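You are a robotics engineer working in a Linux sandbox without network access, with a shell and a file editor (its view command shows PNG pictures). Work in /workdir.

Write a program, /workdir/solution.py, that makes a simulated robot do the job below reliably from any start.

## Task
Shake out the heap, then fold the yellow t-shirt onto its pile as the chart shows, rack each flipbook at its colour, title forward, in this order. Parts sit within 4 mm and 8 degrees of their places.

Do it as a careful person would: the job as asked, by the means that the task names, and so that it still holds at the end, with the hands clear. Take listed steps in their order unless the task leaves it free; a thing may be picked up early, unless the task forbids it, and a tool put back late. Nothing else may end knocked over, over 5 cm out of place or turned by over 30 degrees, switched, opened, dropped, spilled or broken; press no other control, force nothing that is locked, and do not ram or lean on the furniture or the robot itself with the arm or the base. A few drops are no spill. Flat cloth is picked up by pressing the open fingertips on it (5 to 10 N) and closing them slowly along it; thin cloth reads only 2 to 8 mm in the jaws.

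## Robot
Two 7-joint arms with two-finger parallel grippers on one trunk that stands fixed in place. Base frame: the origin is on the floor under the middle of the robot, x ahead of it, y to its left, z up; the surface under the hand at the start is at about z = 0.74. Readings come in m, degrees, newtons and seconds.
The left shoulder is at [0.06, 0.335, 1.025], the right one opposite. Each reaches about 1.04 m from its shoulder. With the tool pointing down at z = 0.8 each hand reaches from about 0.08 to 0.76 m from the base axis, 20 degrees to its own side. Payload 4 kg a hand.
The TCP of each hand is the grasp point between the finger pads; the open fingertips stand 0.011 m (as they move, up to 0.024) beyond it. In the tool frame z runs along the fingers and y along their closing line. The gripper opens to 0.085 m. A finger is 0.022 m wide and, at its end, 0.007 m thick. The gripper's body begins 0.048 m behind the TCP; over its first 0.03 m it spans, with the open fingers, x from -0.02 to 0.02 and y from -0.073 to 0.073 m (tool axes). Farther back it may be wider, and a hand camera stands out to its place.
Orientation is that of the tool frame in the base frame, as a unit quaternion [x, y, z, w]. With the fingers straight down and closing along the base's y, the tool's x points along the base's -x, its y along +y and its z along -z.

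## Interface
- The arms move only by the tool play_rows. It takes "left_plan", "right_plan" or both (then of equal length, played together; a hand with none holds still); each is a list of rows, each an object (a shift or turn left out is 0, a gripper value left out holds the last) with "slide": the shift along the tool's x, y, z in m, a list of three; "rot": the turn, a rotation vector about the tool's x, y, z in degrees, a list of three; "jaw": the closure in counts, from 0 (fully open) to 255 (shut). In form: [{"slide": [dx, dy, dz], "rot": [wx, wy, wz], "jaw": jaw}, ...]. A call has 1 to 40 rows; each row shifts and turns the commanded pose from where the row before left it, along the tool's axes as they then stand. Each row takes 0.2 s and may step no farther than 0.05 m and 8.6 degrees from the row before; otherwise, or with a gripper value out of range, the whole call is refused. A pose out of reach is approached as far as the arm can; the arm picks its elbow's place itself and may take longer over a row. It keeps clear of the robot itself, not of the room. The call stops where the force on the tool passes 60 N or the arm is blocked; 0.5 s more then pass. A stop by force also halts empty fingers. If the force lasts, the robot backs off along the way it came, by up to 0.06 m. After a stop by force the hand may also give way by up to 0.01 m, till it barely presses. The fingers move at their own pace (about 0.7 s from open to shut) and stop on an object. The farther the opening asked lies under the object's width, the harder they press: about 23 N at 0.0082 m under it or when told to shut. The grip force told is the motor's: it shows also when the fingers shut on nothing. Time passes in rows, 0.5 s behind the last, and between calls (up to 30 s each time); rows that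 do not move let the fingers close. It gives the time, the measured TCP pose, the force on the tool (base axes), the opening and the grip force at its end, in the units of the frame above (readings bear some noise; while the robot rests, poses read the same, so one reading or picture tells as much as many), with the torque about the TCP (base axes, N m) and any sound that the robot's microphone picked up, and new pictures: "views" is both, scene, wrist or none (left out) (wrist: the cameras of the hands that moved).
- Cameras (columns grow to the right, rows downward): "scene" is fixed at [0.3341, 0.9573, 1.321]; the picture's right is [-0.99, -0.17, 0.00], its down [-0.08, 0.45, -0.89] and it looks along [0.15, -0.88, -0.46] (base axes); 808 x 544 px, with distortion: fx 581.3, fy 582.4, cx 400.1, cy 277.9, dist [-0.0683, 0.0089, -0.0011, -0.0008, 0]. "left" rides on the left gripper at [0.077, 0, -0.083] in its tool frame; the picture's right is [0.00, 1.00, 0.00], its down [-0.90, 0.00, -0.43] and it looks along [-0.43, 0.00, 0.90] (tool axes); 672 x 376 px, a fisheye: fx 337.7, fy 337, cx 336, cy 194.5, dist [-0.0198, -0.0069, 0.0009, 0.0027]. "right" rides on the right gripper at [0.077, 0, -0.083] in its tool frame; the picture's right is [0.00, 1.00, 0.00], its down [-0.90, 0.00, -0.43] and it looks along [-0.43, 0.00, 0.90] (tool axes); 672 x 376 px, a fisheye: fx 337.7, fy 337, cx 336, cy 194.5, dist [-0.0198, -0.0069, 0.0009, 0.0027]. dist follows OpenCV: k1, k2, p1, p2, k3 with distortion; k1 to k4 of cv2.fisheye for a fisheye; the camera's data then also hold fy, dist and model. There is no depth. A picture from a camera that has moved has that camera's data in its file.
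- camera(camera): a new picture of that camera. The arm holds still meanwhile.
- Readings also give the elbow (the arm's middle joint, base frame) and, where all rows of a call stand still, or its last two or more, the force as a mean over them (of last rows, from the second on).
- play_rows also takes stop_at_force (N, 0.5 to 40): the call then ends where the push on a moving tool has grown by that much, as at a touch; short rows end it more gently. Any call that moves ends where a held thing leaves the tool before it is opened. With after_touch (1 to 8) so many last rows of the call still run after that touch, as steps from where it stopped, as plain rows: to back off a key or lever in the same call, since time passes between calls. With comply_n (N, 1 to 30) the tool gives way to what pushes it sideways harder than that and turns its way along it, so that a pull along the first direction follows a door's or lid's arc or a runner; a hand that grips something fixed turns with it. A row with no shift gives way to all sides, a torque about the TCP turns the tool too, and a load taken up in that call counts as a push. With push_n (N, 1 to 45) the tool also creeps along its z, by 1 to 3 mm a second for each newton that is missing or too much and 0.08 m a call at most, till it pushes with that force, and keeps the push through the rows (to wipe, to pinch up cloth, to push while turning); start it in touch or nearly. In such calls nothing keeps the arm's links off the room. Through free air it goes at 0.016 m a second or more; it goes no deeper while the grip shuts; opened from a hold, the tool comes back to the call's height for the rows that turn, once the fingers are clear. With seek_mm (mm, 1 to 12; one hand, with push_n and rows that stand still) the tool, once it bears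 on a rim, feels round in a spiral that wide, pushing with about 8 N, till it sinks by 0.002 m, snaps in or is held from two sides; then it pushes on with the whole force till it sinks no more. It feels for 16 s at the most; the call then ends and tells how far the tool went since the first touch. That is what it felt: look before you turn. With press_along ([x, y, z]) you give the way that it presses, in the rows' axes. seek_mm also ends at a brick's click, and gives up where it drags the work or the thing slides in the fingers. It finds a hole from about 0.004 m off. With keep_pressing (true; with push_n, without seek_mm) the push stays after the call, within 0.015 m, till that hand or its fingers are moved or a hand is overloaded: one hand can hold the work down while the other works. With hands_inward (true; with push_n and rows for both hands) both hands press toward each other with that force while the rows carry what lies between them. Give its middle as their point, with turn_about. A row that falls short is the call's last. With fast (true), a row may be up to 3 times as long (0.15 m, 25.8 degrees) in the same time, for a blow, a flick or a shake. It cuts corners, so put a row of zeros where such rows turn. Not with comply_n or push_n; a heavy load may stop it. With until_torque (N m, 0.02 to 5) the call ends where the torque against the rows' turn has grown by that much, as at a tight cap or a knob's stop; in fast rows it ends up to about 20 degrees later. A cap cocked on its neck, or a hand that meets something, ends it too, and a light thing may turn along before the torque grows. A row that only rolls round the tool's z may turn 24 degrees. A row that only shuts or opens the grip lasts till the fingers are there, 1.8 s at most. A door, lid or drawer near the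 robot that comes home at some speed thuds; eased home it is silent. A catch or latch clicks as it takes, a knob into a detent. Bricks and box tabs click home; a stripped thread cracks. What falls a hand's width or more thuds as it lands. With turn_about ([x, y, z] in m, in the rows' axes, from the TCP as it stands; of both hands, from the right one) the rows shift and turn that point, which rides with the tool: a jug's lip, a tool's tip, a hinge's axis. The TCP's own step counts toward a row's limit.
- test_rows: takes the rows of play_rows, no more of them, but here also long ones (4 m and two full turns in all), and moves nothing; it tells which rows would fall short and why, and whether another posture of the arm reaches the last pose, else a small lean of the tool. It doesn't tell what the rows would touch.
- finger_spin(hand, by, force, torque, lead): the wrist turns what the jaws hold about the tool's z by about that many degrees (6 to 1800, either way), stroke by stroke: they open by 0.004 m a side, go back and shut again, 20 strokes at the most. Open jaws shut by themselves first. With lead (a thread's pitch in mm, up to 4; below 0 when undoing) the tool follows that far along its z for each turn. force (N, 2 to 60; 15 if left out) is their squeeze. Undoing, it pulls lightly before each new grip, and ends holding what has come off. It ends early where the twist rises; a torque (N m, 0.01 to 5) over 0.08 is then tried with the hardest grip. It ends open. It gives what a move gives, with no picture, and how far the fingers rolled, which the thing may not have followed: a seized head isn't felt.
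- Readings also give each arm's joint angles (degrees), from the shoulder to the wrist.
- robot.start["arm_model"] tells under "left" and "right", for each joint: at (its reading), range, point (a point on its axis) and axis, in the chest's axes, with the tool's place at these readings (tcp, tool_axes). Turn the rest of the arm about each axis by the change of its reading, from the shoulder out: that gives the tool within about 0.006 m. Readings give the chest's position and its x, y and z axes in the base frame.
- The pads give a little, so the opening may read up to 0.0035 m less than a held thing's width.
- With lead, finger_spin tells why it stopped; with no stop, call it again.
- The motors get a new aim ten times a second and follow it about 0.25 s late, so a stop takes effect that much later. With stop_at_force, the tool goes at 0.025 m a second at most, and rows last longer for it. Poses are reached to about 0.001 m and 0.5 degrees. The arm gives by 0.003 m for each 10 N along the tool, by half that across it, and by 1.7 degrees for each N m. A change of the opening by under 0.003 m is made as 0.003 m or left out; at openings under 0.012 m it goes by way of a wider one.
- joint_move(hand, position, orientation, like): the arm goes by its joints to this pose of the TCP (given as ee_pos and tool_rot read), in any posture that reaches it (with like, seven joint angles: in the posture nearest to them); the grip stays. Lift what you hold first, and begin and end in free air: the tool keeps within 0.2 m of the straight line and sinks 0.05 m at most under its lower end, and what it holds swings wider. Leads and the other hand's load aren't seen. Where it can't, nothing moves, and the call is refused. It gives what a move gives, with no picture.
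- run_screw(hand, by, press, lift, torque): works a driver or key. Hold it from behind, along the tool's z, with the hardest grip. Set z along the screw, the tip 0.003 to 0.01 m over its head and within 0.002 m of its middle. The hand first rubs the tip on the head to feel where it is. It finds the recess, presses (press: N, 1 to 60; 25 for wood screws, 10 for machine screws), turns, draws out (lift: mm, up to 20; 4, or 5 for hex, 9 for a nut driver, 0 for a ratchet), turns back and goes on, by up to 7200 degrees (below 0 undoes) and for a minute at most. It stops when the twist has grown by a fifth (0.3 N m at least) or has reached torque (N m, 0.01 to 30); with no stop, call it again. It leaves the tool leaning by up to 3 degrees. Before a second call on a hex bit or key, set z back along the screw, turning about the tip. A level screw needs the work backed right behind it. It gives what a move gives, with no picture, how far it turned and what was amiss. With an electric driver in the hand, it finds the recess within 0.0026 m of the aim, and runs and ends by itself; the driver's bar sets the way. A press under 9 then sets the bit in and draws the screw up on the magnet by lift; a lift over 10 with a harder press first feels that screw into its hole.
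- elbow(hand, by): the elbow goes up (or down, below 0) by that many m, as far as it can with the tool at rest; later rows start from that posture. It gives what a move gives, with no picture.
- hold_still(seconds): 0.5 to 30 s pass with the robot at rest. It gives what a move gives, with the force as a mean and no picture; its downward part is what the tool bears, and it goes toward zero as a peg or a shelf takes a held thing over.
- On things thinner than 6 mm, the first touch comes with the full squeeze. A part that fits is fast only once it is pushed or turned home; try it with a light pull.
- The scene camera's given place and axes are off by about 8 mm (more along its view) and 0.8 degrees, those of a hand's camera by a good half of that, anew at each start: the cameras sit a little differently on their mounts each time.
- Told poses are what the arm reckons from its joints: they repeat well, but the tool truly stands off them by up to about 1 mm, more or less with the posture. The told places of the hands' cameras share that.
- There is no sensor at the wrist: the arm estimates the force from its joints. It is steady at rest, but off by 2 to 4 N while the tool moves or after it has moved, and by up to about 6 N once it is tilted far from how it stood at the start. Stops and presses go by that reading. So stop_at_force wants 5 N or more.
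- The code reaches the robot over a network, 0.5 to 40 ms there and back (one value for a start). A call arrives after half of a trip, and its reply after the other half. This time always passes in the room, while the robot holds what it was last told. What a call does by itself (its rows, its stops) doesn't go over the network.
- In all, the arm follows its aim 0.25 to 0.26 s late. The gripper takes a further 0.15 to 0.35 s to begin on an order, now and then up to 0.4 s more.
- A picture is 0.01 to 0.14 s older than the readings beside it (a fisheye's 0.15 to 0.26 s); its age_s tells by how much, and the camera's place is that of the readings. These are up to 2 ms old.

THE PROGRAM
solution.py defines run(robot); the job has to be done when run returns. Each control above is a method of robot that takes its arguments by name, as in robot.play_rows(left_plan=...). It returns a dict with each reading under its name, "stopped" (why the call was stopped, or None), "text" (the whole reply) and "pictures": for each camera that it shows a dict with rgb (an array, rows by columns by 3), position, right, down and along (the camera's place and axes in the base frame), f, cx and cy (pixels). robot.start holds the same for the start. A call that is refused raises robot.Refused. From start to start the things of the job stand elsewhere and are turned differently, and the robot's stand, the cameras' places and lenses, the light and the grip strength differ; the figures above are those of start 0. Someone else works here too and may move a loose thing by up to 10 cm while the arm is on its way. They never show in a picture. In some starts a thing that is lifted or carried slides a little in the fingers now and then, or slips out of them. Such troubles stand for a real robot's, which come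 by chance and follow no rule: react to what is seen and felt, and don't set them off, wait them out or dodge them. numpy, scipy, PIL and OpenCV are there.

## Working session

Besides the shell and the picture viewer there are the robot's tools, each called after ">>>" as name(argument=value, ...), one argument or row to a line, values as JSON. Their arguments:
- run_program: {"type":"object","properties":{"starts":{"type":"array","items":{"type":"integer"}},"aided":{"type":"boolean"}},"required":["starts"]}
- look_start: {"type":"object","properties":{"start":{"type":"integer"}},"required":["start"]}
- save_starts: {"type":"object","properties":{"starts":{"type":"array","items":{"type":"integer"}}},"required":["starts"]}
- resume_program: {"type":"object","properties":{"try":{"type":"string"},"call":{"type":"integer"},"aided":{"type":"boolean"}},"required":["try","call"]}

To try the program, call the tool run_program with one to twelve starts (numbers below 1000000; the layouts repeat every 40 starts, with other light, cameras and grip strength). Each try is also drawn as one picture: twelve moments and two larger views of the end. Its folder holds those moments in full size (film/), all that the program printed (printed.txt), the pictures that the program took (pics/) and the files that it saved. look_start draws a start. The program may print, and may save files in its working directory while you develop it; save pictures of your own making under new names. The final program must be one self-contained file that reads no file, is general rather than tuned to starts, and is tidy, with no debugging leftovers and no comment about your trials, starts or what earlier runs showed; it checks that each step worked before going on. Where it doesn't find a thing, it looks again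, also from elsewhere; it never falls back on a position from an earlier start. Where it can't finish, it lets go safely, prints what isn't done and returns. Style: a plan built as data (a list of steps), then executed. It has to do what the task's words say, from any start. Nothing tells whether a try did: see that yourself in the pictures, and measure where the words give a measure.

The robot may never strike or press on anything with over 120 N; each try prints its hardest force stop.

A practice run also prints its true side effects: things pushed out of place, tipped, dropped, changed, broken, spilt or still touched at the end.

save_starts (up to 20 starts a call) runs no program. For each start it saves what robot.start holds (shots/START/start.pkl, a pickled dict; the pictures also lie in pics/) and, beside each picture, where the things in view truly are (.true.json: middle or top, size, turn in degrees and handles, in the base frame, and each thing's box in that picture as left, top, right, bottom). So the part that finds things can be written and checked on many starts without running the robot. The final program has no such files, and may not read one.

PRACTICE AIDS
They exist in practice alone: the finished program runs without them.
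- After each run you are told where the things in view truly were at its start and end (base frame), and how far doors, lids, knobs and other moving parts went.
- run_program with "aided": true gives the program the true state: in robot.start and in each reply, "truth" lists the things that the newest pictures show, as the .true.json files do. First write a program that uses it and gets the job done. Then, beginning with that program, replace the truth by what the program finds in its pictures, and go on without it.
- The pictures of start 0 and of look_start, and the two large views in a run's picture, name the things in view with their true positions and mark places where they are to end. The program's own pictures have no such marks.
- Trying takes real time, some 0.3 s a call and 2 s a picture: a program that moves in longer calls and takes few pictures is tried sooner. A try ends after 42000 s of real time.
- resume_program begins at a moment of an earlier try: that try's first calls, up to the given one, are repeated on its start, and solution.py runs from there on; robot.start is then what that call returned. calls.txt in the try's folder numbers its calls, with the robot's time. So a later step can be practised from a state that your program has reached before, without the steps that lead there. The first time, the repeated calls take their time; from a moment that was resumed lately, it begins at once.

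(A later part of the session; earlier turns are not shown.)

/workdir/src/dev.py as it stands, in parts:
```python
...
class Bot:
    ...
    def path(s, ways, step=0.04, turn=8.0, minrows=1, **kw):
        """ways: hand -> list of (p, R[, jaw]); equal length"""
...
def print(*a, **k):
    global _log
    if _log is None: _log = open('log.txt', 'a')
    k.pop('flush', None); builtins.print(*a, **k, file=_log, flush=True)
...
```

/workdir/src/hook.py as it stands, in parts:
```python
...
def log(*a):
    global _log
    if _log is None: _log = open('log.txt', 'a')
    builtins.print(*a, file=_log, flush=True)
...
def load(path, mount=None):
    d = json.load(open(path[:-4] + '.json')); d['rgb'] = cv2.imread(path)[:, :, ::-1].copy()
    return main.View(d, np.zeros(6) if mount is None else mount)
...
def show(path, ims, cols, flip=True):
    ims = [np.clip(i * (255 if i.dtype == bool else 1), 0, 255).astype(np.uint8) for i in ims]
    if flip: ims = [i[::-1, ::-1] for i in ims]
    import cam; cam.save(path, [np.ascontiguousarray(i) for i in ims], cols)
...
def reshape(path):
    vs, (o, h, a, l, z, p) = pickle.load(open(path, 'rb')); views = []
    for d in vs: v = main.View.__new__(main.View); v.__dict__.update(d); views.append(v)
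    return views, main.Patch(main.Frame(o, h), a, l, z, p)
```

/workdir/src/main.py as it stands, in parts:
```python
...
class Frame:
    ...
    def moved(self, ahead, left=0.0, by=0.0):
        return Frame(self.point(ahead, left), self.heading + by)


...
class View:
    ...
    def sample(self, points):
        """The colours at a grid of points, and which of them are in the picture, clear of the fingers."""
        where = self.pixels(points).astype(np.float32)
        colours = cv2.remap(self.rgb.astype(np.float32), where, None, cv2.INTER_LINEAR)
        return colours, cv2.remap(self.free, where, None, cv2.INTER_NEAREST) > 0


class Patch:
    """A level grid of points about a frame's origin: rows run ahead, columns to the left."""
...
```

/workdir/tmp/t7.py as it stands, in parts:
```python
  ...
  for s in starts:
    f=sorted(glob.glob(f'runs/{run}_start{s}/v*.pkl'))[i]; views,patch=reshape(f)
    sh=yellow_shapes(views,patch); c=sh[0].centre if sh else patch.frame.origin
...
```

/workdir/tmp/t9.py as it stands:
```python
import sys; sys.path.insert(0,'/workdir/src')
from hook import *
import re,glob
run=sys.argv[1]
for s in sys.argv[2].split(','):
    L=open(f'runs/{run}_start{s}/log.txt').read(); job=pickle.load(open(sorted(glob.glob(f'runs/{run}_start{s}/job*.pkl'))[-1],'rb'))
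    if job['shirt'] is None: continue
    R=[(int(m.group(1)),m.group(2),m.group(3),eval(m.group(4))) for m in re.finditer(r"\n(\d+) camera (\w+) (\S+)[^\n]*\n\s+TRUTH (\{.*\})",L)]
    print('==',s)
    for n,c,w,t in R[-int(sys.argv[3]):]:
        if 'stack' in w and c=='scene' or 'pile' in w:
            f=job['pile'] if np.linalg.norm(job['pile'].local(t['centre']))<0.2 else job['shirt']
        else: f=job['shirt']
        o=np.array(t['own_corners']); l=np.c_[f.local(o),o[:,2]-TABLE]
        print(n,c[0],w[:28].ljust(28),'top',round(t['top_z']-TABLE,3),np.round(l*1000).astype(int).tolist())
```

View /workdir/tmp/m.png

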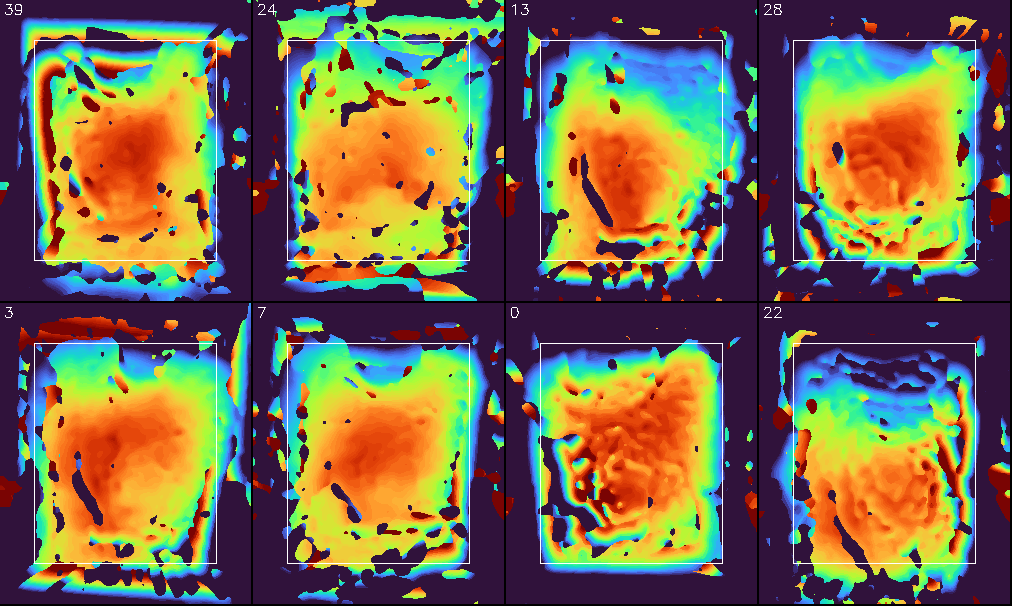

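```bash
cd /workdir; cat > tmp/t12.py <<'E'
import sys; sys.path.insert(0,'/workdir/src')
from hook import *
import glob
run=sys.argv[1]; starts=sys.argv[2].split(','); idx=list(map(int,sys.argv[3].split(','))); a,hl,hw,res=map(float,sys.argv[4:8]); ims=[]
for s in starts:
  job=pickle.load(open(sorted(glob.glob(f'runs/{run}_start{s}/job*.pkl'))[-1],'rb'))
  for i in idx:
    f=sorted(glob.glob(f'runs/{run}_start{s}/v*.pkl'))[i]; views,patch=reshape(f)
    p=Patch(job['work'].moved(a),hl,hw,patch.z,res); im,seen=views[0].sample(p.points)
    if len(views)>1:
        i2,s2=views[1].sample(p.points); im[~seen]=i2[~seen]
    g=im.mean(2); im=im+1.5*(g-cv2.GaussianBlur(g,(0,0),5))[...,None]
    im=np.clip(im*min(1,215/np.percentile(im[...,0],70)),0,255).astype(np.uint8)[::-1,::-1].copy(); cv2.putText(im,s+' '+f[-7:-4],(3,14),0,0.5,(255,0,0),1); ims.append(im)
show('tmp/m.png',ims,int(sys.argv[8]) if len(sys.argv)>8 else len(idx),flip=False)
E
python3 tmp/t12.py 024 39,28,0,13 5,7,8 0.13 0.15 0.25 0.0011; python3 tmp/t9.py 024 39,28 100 > /tmp/o.txt; grep "==\|lay_by_hem\|fold_over" /tmp/o.txt | cut -c1-140
```

```text
== 39
91 s lay_by_hem<spread_shirt<exec top 0.04 [[393, 107, 9], [357, -179, 4], [107, -156, 25], [73, 209, 21]]
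93 s lay_by_hem<spread_shirt<exec top 0.469 [[182, 144, 449], [176, -138, 440], [133, -176, 142], [151, 166, 141]]
96 s lay_by_hem<spread_shirt<exec top 0.035 [[429, 150, 2], [405, -126, 1], [120, -156, 1], [127, 148, 1]]
99 s lay_by_hem<spread_shirt<exec top 0.035 [[430, 150, 2], [406, -126, 1], [121, -156, 1], [127, 148, 1]]
114 s fold_over<fold_side<execute< top 0.025 [[433, 155, 6], [409, -119, 1], [123, -156, 1], [133, 157, 0]]
116 s fold_over<fold_side<execute< top 0.035 [[422, -17, 18], [409, -119, 1], [123, -156, 1], [120, 61, 22]]
119 s fold_over<fold_side<execute< top 0.033 [[421, -17, 8], [409, -119, 1], [123, -156, 1], [120, 57, 25]]
131 s fold_over<fold_side<execute< top 0.033 [[422, -23, 9], [408, -127, 0], [128, -167, 0], [121, 55, 25]]
133 s fold_over<fold_side<execute< top 0.038 [[420, -21, 8], [416, 9, 20], [129, -46, 9], [121, 55, 25]]
136 s fold_over<fold_side<execute< top 0.035 [[420, -21, 8], [418, 1, 21], [126, -43, 18], [121, 56, 25]]
== 28
91 s lay_by_hem<spread_shirt<exec top 0.036 [[384, 129, 13], [364, -169, 12], [118, -206, 35], [81, 201, 8]]
93 s lay_by_hem<spread_shirt<exec top 0.47 [[192, 134, 438], [181, -148, 445], [163, -172, 141], [159, 168, 143]]
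96 s lay_by_hem<spread_shirt<exec top 0.026 [[425, 154, 1], [422, -153, 2], [139, -143, 1], [119, 155, 7]]
99 s lay_by_hem<spread_shirt<exec top 0.026 [[431, 152, 2], [431, -155, 6], [139, -143, 1], [119, 155, 7]]
114 s fold_over<fold_side<execute< top 0.026 [[431, 154, 1], [432, -149, 10], [139, -143, 1], [121, 161, 0]]
116 s fold_over<fold_side<execute< top 0.037 [[414, -11, 14], [432, -149, 10], [139, -143, 1], [120, 43, 17]]
119 s fold_over<fold_side<execute< top 0.035 [[412, -14, 17], [432, -149, 10], [139, -143, 1], [119, 45, 18]]
131 s fold_over<fold_side<execute< top 0.035 [[410, -31, 20], [433, -148, 10], [141, -147, 1], [120, 44, 18]]
133 s fold_over<fold_side<execute< top 0.035 [[410, -18, 9], [421, 23, 23], [145, -66, 9], [120, 44, 18]]
136 s fold_over<fold_side<execute< top 0.035 [[410, -22, 9], [417, 24, 24], [144, -65, 11], [120, 44, 18]]
```

View /workdir/tmp/m.png

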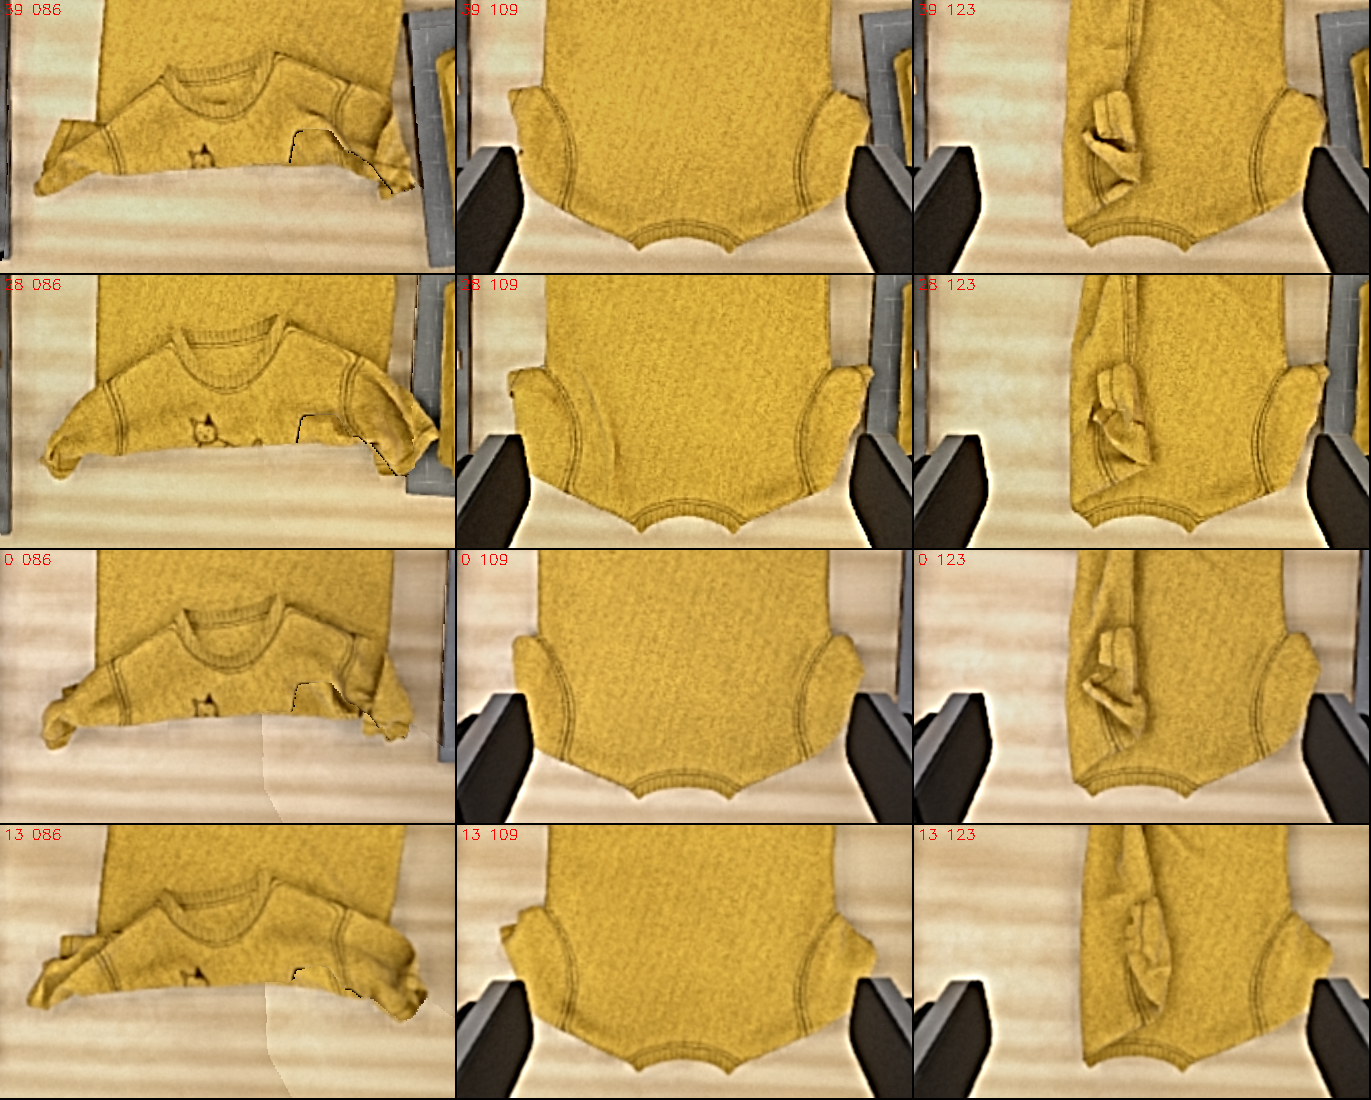

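```bash
cd /workdir; python3 tmp/t8.py 024 39,28,0,7,22,3 lay_by_hem_carry:0 0.33 460 3; cp tmp/m.png tmp/m1.png; python3 - <<'E'
import re
for s in (39,28,0,7,22,3):
    L=open(f'/workdir/runs/024_start{s}/log.txt').read(); m=re.search(r"\n93 camera scene[^\n]*\n\s+TRUTH (\{.*\})",L); t=eval(m.group(1)); print(s,t['own_corners'],t['neck'],t['centre'])
E
ls runs | tr '\n' ' '
```

```text
39 [[0.423, 0.219, 1.189], [0.412, -0.063, 1.18], [0.369, -0.1, 0.882], [0.392, 0.241, 0.881]] [0.369, 0.08, 0.821] [0.375, 0.069, 1.01]
28 [[0.576, 0.158, 1.178], [0.563, -0.124, 1.185], [0.545, -0.148, 0.881], [0.543, 0.192, 0.883]] [0.508, 0.027, 0.817] [0.526, 0.022, 1.003]
0 [[0.53, 0.207, 1.196], [0.518, -0.093, 1.189], [0.49, -0.123, 0.886], [0.458, 0.241, 0.885]] [0.461, 0.041, 0.814] [0.476, 0.053, 1.007]
7 [[0.478, 0.057, 1.189], [0.467, -0.233, 1.183], [0.432, -0.261, 0.896], [0.442, 0.077, 0.878]] [0.4, -0.096, 0.824] [0.426, -0.093, 1.011]
22 [[0.53, 0.147, 1.167], [0.52, -0.112, 1.187], [0.452, -0.152, 0.891], [0.489, 0.159, 0.894]] [0.471, 0.03, 0.831] [0.474, 0.02, 1.014]
3 [[0.522, 0.09, 1.188], [0.513, -0.194, 1.188], [0.478, -0.233, 0.881], [0.48, 0.132, 0.891]] [0.459, -0.056, 0.817] [0.47, -0.055, 1.01]
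002_start1 004_start0 005_start0 006_start1 006_start18 006_start37 006_start4 006_start7 006_start8 007_start0 007_start39 007_start4 007_start7 007_start8 008_start32 008_start39 008_start46 008_start47 008_start6 008_start7 008_start79 008_start87 009_start47 010_start47 011_start47 012_start47 013_start47 014_start47 015_start47 016_start47 017_start47 018_start47 019_start47 020_start13 020_start18 020_start2 020_start20 020_start31 020_start32 020_start37 020_start47 021_start18 021_start2 021_start31 021_start37 022_start2 022_start28 022_start31 022_start33 022_start37 022_start7 023_start1 023_start13 023_start2 023_start28 023_start31 023_start39 023_start6 023_start7 024_start0 024_start13 024_start19 024_start2 024_start22 024_start24 024_start28 024_start3 024_start31 024_start37 024_start39 024_start7 
```

View /workdir/tmp/m1.png

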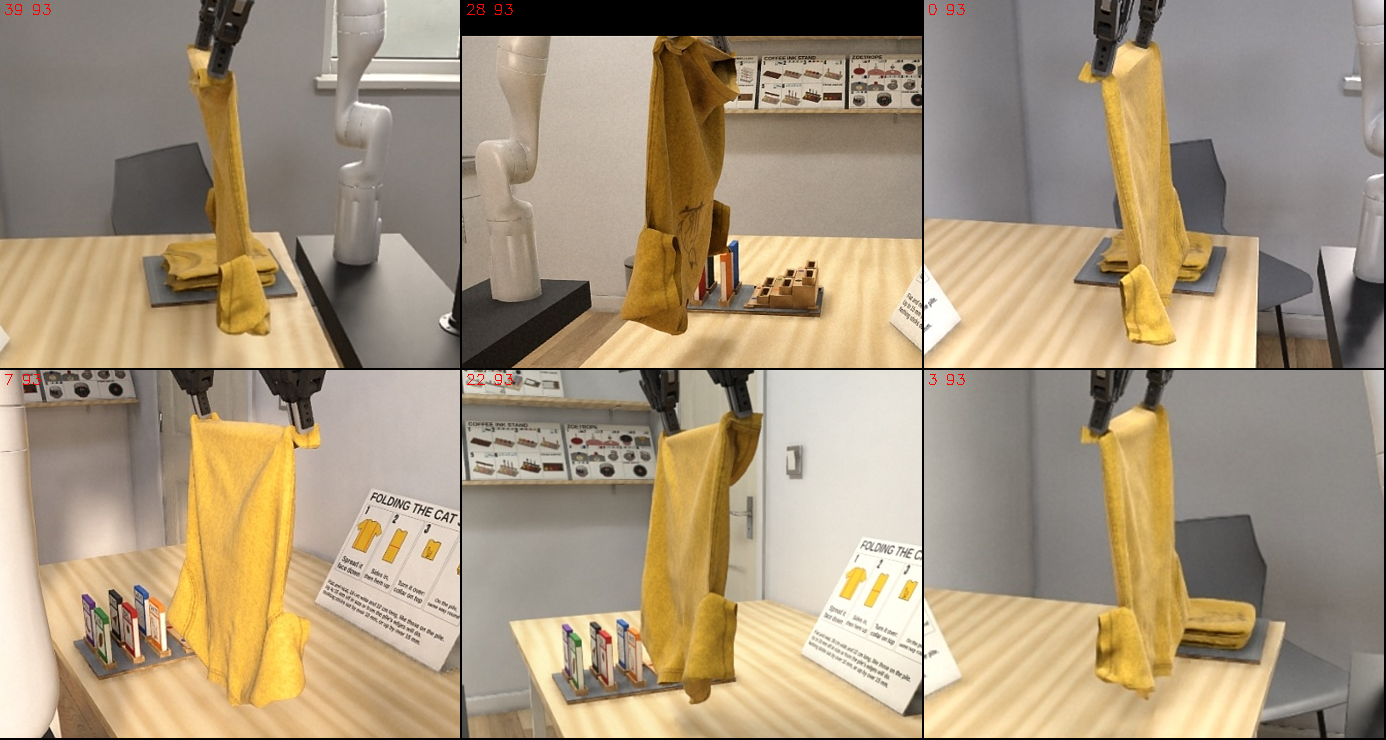

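```bash
cd /workdir; python3 tmp/t12.py 024 39,28,0,13 7,8,9 0.35 0.11 0.18 0.0009; cp tmp/m.png tmp/m1.png; sed -n '/^side grips/,/^edges/p' runs/024_start28/log.txt | grep -v TRUTH | head -34 | cut -c1-130; python3 tmp/t8.py 024 28,0,22 fold_over_pinch:0,fold_over_carry:0 0.26 450 3
```

```text
side grips [(-20.44335643459902, 20), (19.55664356540098, 37)]
110 joint_move  travel<pinch<fold_over<fold_side<execute t 198.9 real 8  
       l [0.5073 0.2047 0.9148] F [3.7, -0.8, 0.9] op 0.0851 0.0 q [12, 18, -3, 116, -3, 26, 9]
111 joint_move  travel<pinch<fold_over<fold_side<execute t 201.5 real 7  
       r [0.7815 0.1628 0.913 ] F [1.4, -0.8, -1.3] op 0.0851 0.0 q [38, 62, 0, 41, 18, 38, -30]
112 play_rows  follow<pinch<fold_over<fold_side<execute t 203.0 real 14  
       l [0.5079 0.2059 0.7693] F [2.1, -0.4, 6.8] op 0.0262 0.6 q [11, 38, -4, 123, -3, -1, 10]
       r [0.7826 0.163  0.7676] F [1.4, 0.5, 1.6] op 0.0262 0.2 q [38, 75, 1, 38, 18, 33, -31]
113 play_rows  jaws<pinch<fold_over<fold_side<execute t 208.5 real 151  
       l [0.5081 0.2042 0.7699] F [2.1, -1.6, 9.1] op 0.0077 2.6 q [11, 38, -4, 123, -3, -1, 10]
       r [0.7827 0.163  0.7675] F [0.8, 1.5, 3.2] op 0.0045 2.3 q [38, 75, 2, 38, 18, 33, -31]
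114 camera scene fold_over<fold_side<execute<run t 208.5 real 7  
115 play_rows  follow<carry<fold_over<fold_side<execute t 210.4 real 143  
       l [0.5058 0.047  0.7832] F [3.5, -0.6, 1.6] op 0.0032 21.8 q [46, 41, 15, 109, -20, 15, -26]
       r [ 0.7695 -0.0042  0.7847] F [2.2, 1.0, -0.2] op 0.0026 24.0 q [26, 60, 1, 67, 8, 21, -43]
116 camera scene fold_over<fold_side<execute<run t 210.4 real 4  
117 play_rows  jaws<release<fold_over<fold_side<execute t 211.6 real 66  
       l [0.5058 0.0472 0.7834] F [3.4, -0.7, 1.5] op 0.023 0.0 q [46, 41, 15, 109, -20, 15, -26]
       r [ 0.7691 -0.0041  0.784 ] F [2.4, 0.9, -1.1] op 0.023 0.0 q [26, 60, 1, 67, 8, 21, -43]
118 play_rows  follow<release<fold_over<fold_side<execute t 213.9 real 41  
       l [0.5054 0.0278 0.9337] F [3.2, -0.2, 0.3] op 0.0851 0.0 q [57, 28, 29, 98, -14, 40, -33]
       r [ 0.7689 -0.0241  0.9342] F [1.4, -1.6, 0.0] op 0.0851 0.0 q [22, 48, -4, 63, 9, 37, -40]
119 camera scene fold_over<fold_side<execute<run t 213.9 real 2  
120 joint_move  travel<park<observe<look_at_shirt<fold_side t 217.0 real 9  
       r [ 0.5966 -0.3539  1.0642] F [0.6, 1.7, 0.7] op 0.0851 0.0 q [-4, 21, -2, 80, 0, 65, 3]
121 joint_move  travel<look_down<observe<look_at_shirt<fold_side t 219.5 real 7  
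       l [0.539  0.0237 1.1327] F [2.1, -2.6, -0.6] op 0.0851 0.1 q [41, 21, 0, 70, 17, 70, -44]
122 hold_still  settle<look_down<observe<look_at_shirt<fold_side t 220.5 real 3  
123 camera left look<look_down<observe<look_at_shirt<fold_side t 220.5 real 1  
edges 1 0.178 0.091 [0.079 0.079 0.076 0.059 0.044]
side grips [(19.55664356540098, 20), (-20.44335643459902, 31)]
127 joint_move  travel<pinch<fold_over<fold_side<execute t 225.0 real 7  
       l [ 0.7828 -0.1179  0.914 ] F [4.0, -0.8, 0.7] op 0.0851 0.0 q [34, 61, -1, 39, 12, 46, -20]
128 joint_move  travel<pinch<fold_over<fold_side<execute t 227.6 real 7  
```

View /workdir/tmp/m1.png

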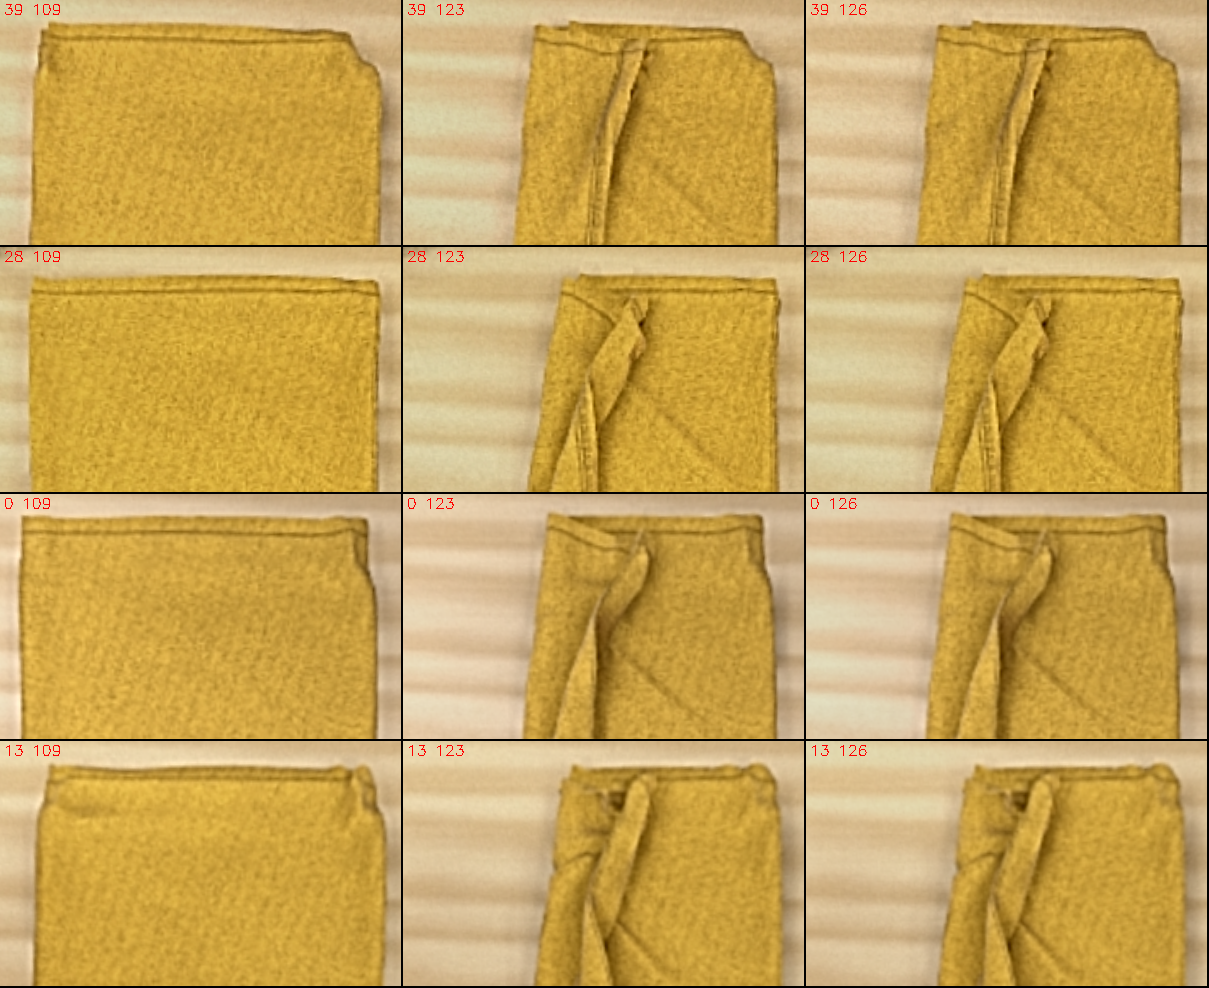

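View /workdir/tmp/m.png

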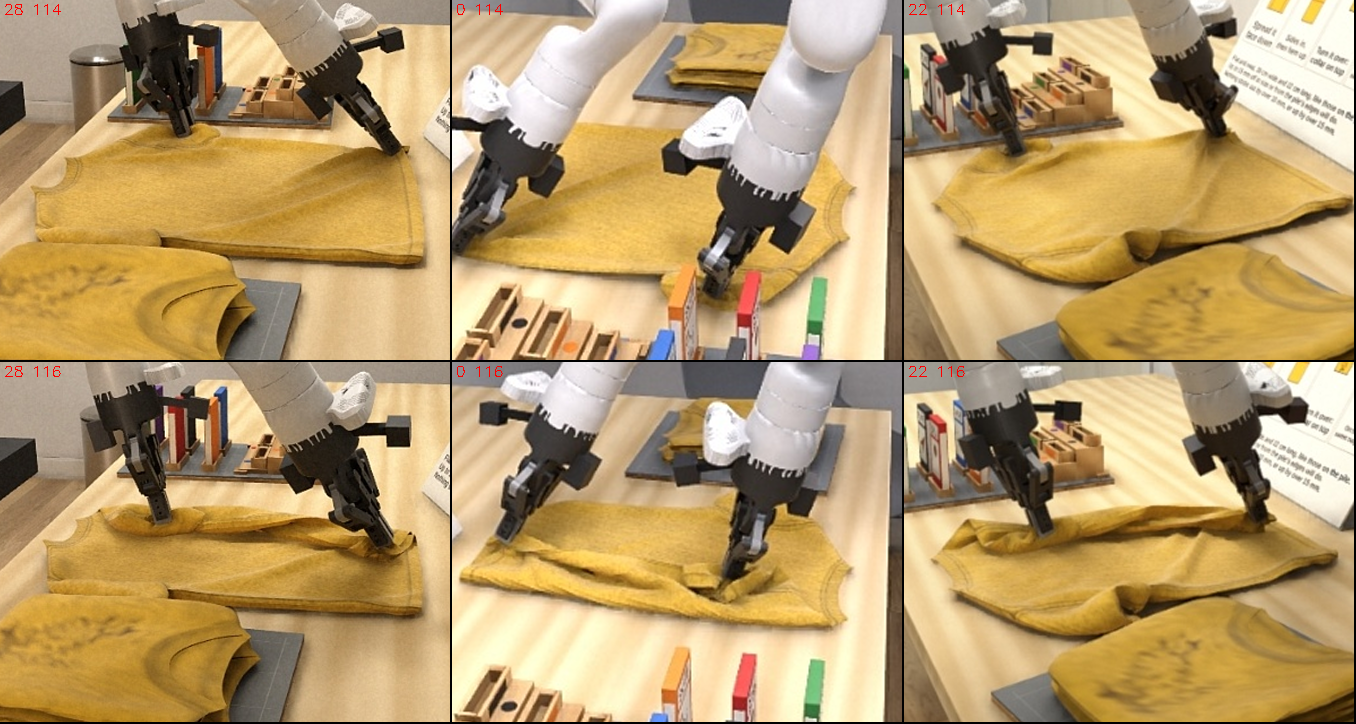

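```bash
cd /workdir
grep -h "print share" runs/02[34]_start*/log.txt | sed 's/np.float64//g' | cut -c1-60 | tr '\n' ' '; echo; grep -h -B1 "print share" runs/02[34]_start*/log.txt | grep flat | cut -c1-140; sed -n '/^STEP fold the hem/,/^STEP turn/p' runs/024_start22/log.txt | grep -v TRUTH | sed -n 8,30p | cut -c1-120; python3 tmp/t8.py 024 22,7,0 fold_hem_pinch,fold_hem_carry,fold_hem_release 0.2 420 3
```

```text
print share [(0.0), (0.0)] print share [(0.0), (0.0)] print share [(0.0), (0.0)] print share [(0.0), (0.0)] print share [(0.0), (0.0)] print share [(0.0), (0.0)] print share [(0.0), (0.0)] print share [(0.0), (0.0)] print share [(0.0), (0.0)] print share [(0.0), (0.0)] print share [(0.057255602710148165), (0.0591169682078773)] print share [(0.0), (0.0)] print share [(0.0), (0.0)] print share [(0.0), (0.0)] print share [(0.0), (0.0)] print share [(0.0), (0.0)] print share [(0.013699650063286427), (0.01399746854292309)] print share [(0.0), (0.0)] print share [(0.0), (0.0)] 
flat? 0.4334457630412049 [0.025 0.025] [0.22 0.21] [0.16  0.158 0.16  0.158] [0.4432 0.0086 0.    ] 0.2660610013793314
flat? 0.4333532229467285 [0.024 0.025] [0.193 0.201] [0.158 0.157 0.156 0.157] [ 0.3436 -0.0731  0.    ] 1.3630268494075954
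flat? 0.43493567007720657 [0.021 0.027] [0.201 0.199] [0.16  0.159 0.161 0.162] [ 0.2436 -0.1692  0.    ] 2.218848879798893
flat? 0.431662760013883 [0.023 0.021] [0.202 0.196] [0.153 0.153 0.15  0.149] [0.3903 0.0241 0.    ] 0.8040772750165499
flat? 0.43745680225857947 [0.025 0.023] [0.206 0.199] [0.157 0.155 0.156 0.155] [ 0.4354 -0.1211  0.    ] 1.1592458166455504
flat? 0.43618139139688067 [0.028 0.026] [0.195 0.194] [0.159 0.16  0.159 0.158] [ 0.2929 -0.0086  0.    ] 1.7112724921629971
flat? 0.4320309883345218 [0.028 0.022] [0.202 0.196] [0.156 0.158 0.159 0.157] [ 0.2953 -0.0785  0.    ] -0.17148816170962883
flat? 0.4354320921239229 [0.025 0.027] [0.191 0.191] [0.16  0.158 0.16  0.161] [0.3436 0.0495 0.    ] 1.7730902975498128
flat? 0.43068998423785265 [0.025 0.029] [0.21  0.202] [0.159 0.157 0.158 0.158] [ 0.3415 -0.0619  0.    ] -0.6885536872485094
flat? 0.43412597821619353 [0.024 0.024] [0.211 0.201] [0.156 0.158 0.157 0.157] [ 0.388  -0.1472  0.    ] -0.7865096231377928
flat? 0.43455730785371494 [0.028 0.023] [0.181 0.202] [0.159 0.161 0.162 0.16 ] [ 0.2447 -0.1381  0.    ] -2.6167278171086066
flat? 0.4341445705310965 [0.029 0.025] [0.191 0.194] [0.157 0.158 0.156 0.156] [0.3478 0.0405 0.    ] -1.7729716276701248
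flat? 0.42358202436716397 [0.029 0.019] [0.179 0.208] [0.153 0.156 0.147 0.149] [0.2599 0.2849 0.    ] -2.2281983948841964
flat? 0.43769880853229765 [0.026 0.026] [0.196 0.202] [0.155 0.157 0.156 0.155] [0.383  0.0251 0.    ] -0.44335643459902174
flat? 0.4334830694014743 [0.025 0.026] [0.19  0.196] [0.161 0.159 0.162 0.158] [ 0.3407 -0.0642  0.    ] 0.8428342355049807
flat? 0.4301440906659091 [0.03  0.027] [0.194 0.197] [0.157 0.159 0.158 0.158] [ 0.4542 -0.0885  0.    ] -3.1186275758551227
flat? 0.43856366771786515 [0.031 0.028] [0.175 0.2  ] [0.147 0.15  0.145 0.147] [0.237  0.3861 0.    ] -2.7033623744950424
flat? 0.43620063684187776 [0.026 0.026] [0.197 0.201] [0.157 0.156 0.156 0.157] [0.2384 0.0779 0.    ] -0.9196227670886876
flat? 0.4359371321347898 [0.024 0.022] [0.203 0.201] [0.157 0.157 0.158 0.156] [ 0.2945 -0.0943  0.    ] 1.0571420143318786
145 joint_move  travel<pinch<fold_hem<execute<run t 254.5 real 7  
       r [ 0.7501 -0.0327  0.9139] F [-0.8, -0.7, 0.7] op 0.0848 0.1 q [16, 46, -1, 76, -38, 27, 56]
146 play_rows  follow<pinch<fold_hem<execute<run t 256.0 real 16  
       l [0.7546 0.0765 0.769 ] F [-0.7, 0.2, 0.0] op 0.0432 0.7 q [2, 60, -16, 79, -50, 14, 86]
       r [ 0.7515 -0.0329  0.7684] F [-1.0, -0.5, 3.4] op 0.0432 0.1 q [6, 61, -18, 79, -40, 7, 71]
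147 play_rows  jaws<pinch<fold_hem<execute<run t 257.5 real 41  
       l [0.7539 0.076  0.7678] F [-0.3, -1.5, 0.7] op 0.0016 42.8 q [2, 61, -17, 80, -50, 14, 87]
       r [ 0.7503 -0.0326  0.7672] F [-2.5, 1.4, 0.5] op 0.0016 44.6 q [7, 61, -18, 79, -40, 8, 71]
148 camera scene fold_hem<execute<run t 257.5 real 2  
149 play_rows  follow<carry<fold_hem<execute<run t 261.0 real 100  
       l [0.4008 0.0929 0.7925] F [-0.2, 1.2, -4.2] op 0.0016 43.2 q [-26, 54, -48, 128, -41, 4, 158]
       r [ 0.3969 -0.0248  0.7919] F [-0.6, -0.7, -0.5] op 0.0016 44.9 q [-16, 57, -52, 128, -26, -8, 132]
150 camera scene fold_hem<execute<run t 261.0 real 3  
151 play_rows  jaws<release<fold_hem<execute<run t 262.3 real 32  
       l [0.4008 0.0928 0.7926] F [-0.3, 1.4, -4.1] op 0.0268 0.0 q [-26, 54, -48, 128, -41, 4, 158]
       r [ 0.3979 -0.0254  0.7921] F [-1.3, -0.4, -0.4] op 0.0268 0.0 q [-16, 57, -51, 128, -26, -8, 132]
152 play_rows  follow<release<fold_hem<execute<run t 264.7 real 49  
       l [0.381  0.0928 0.9324] F [-1.3, -0.2, -4.5] op 0.0852 0.0 q [-32, 27, -51, 125, -36, 30, 138]
       r [ 0.3775 -0.025   0.9324] F [-1.5, -0.3, -1.1] op 0.0852 0.1 q [-22, 30, -57, 125, -30, 16, 120]
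153 camera scene fold_hem<execute<run t 264.7 real 2  
STEP turn the shirt over onto its pile 153
```

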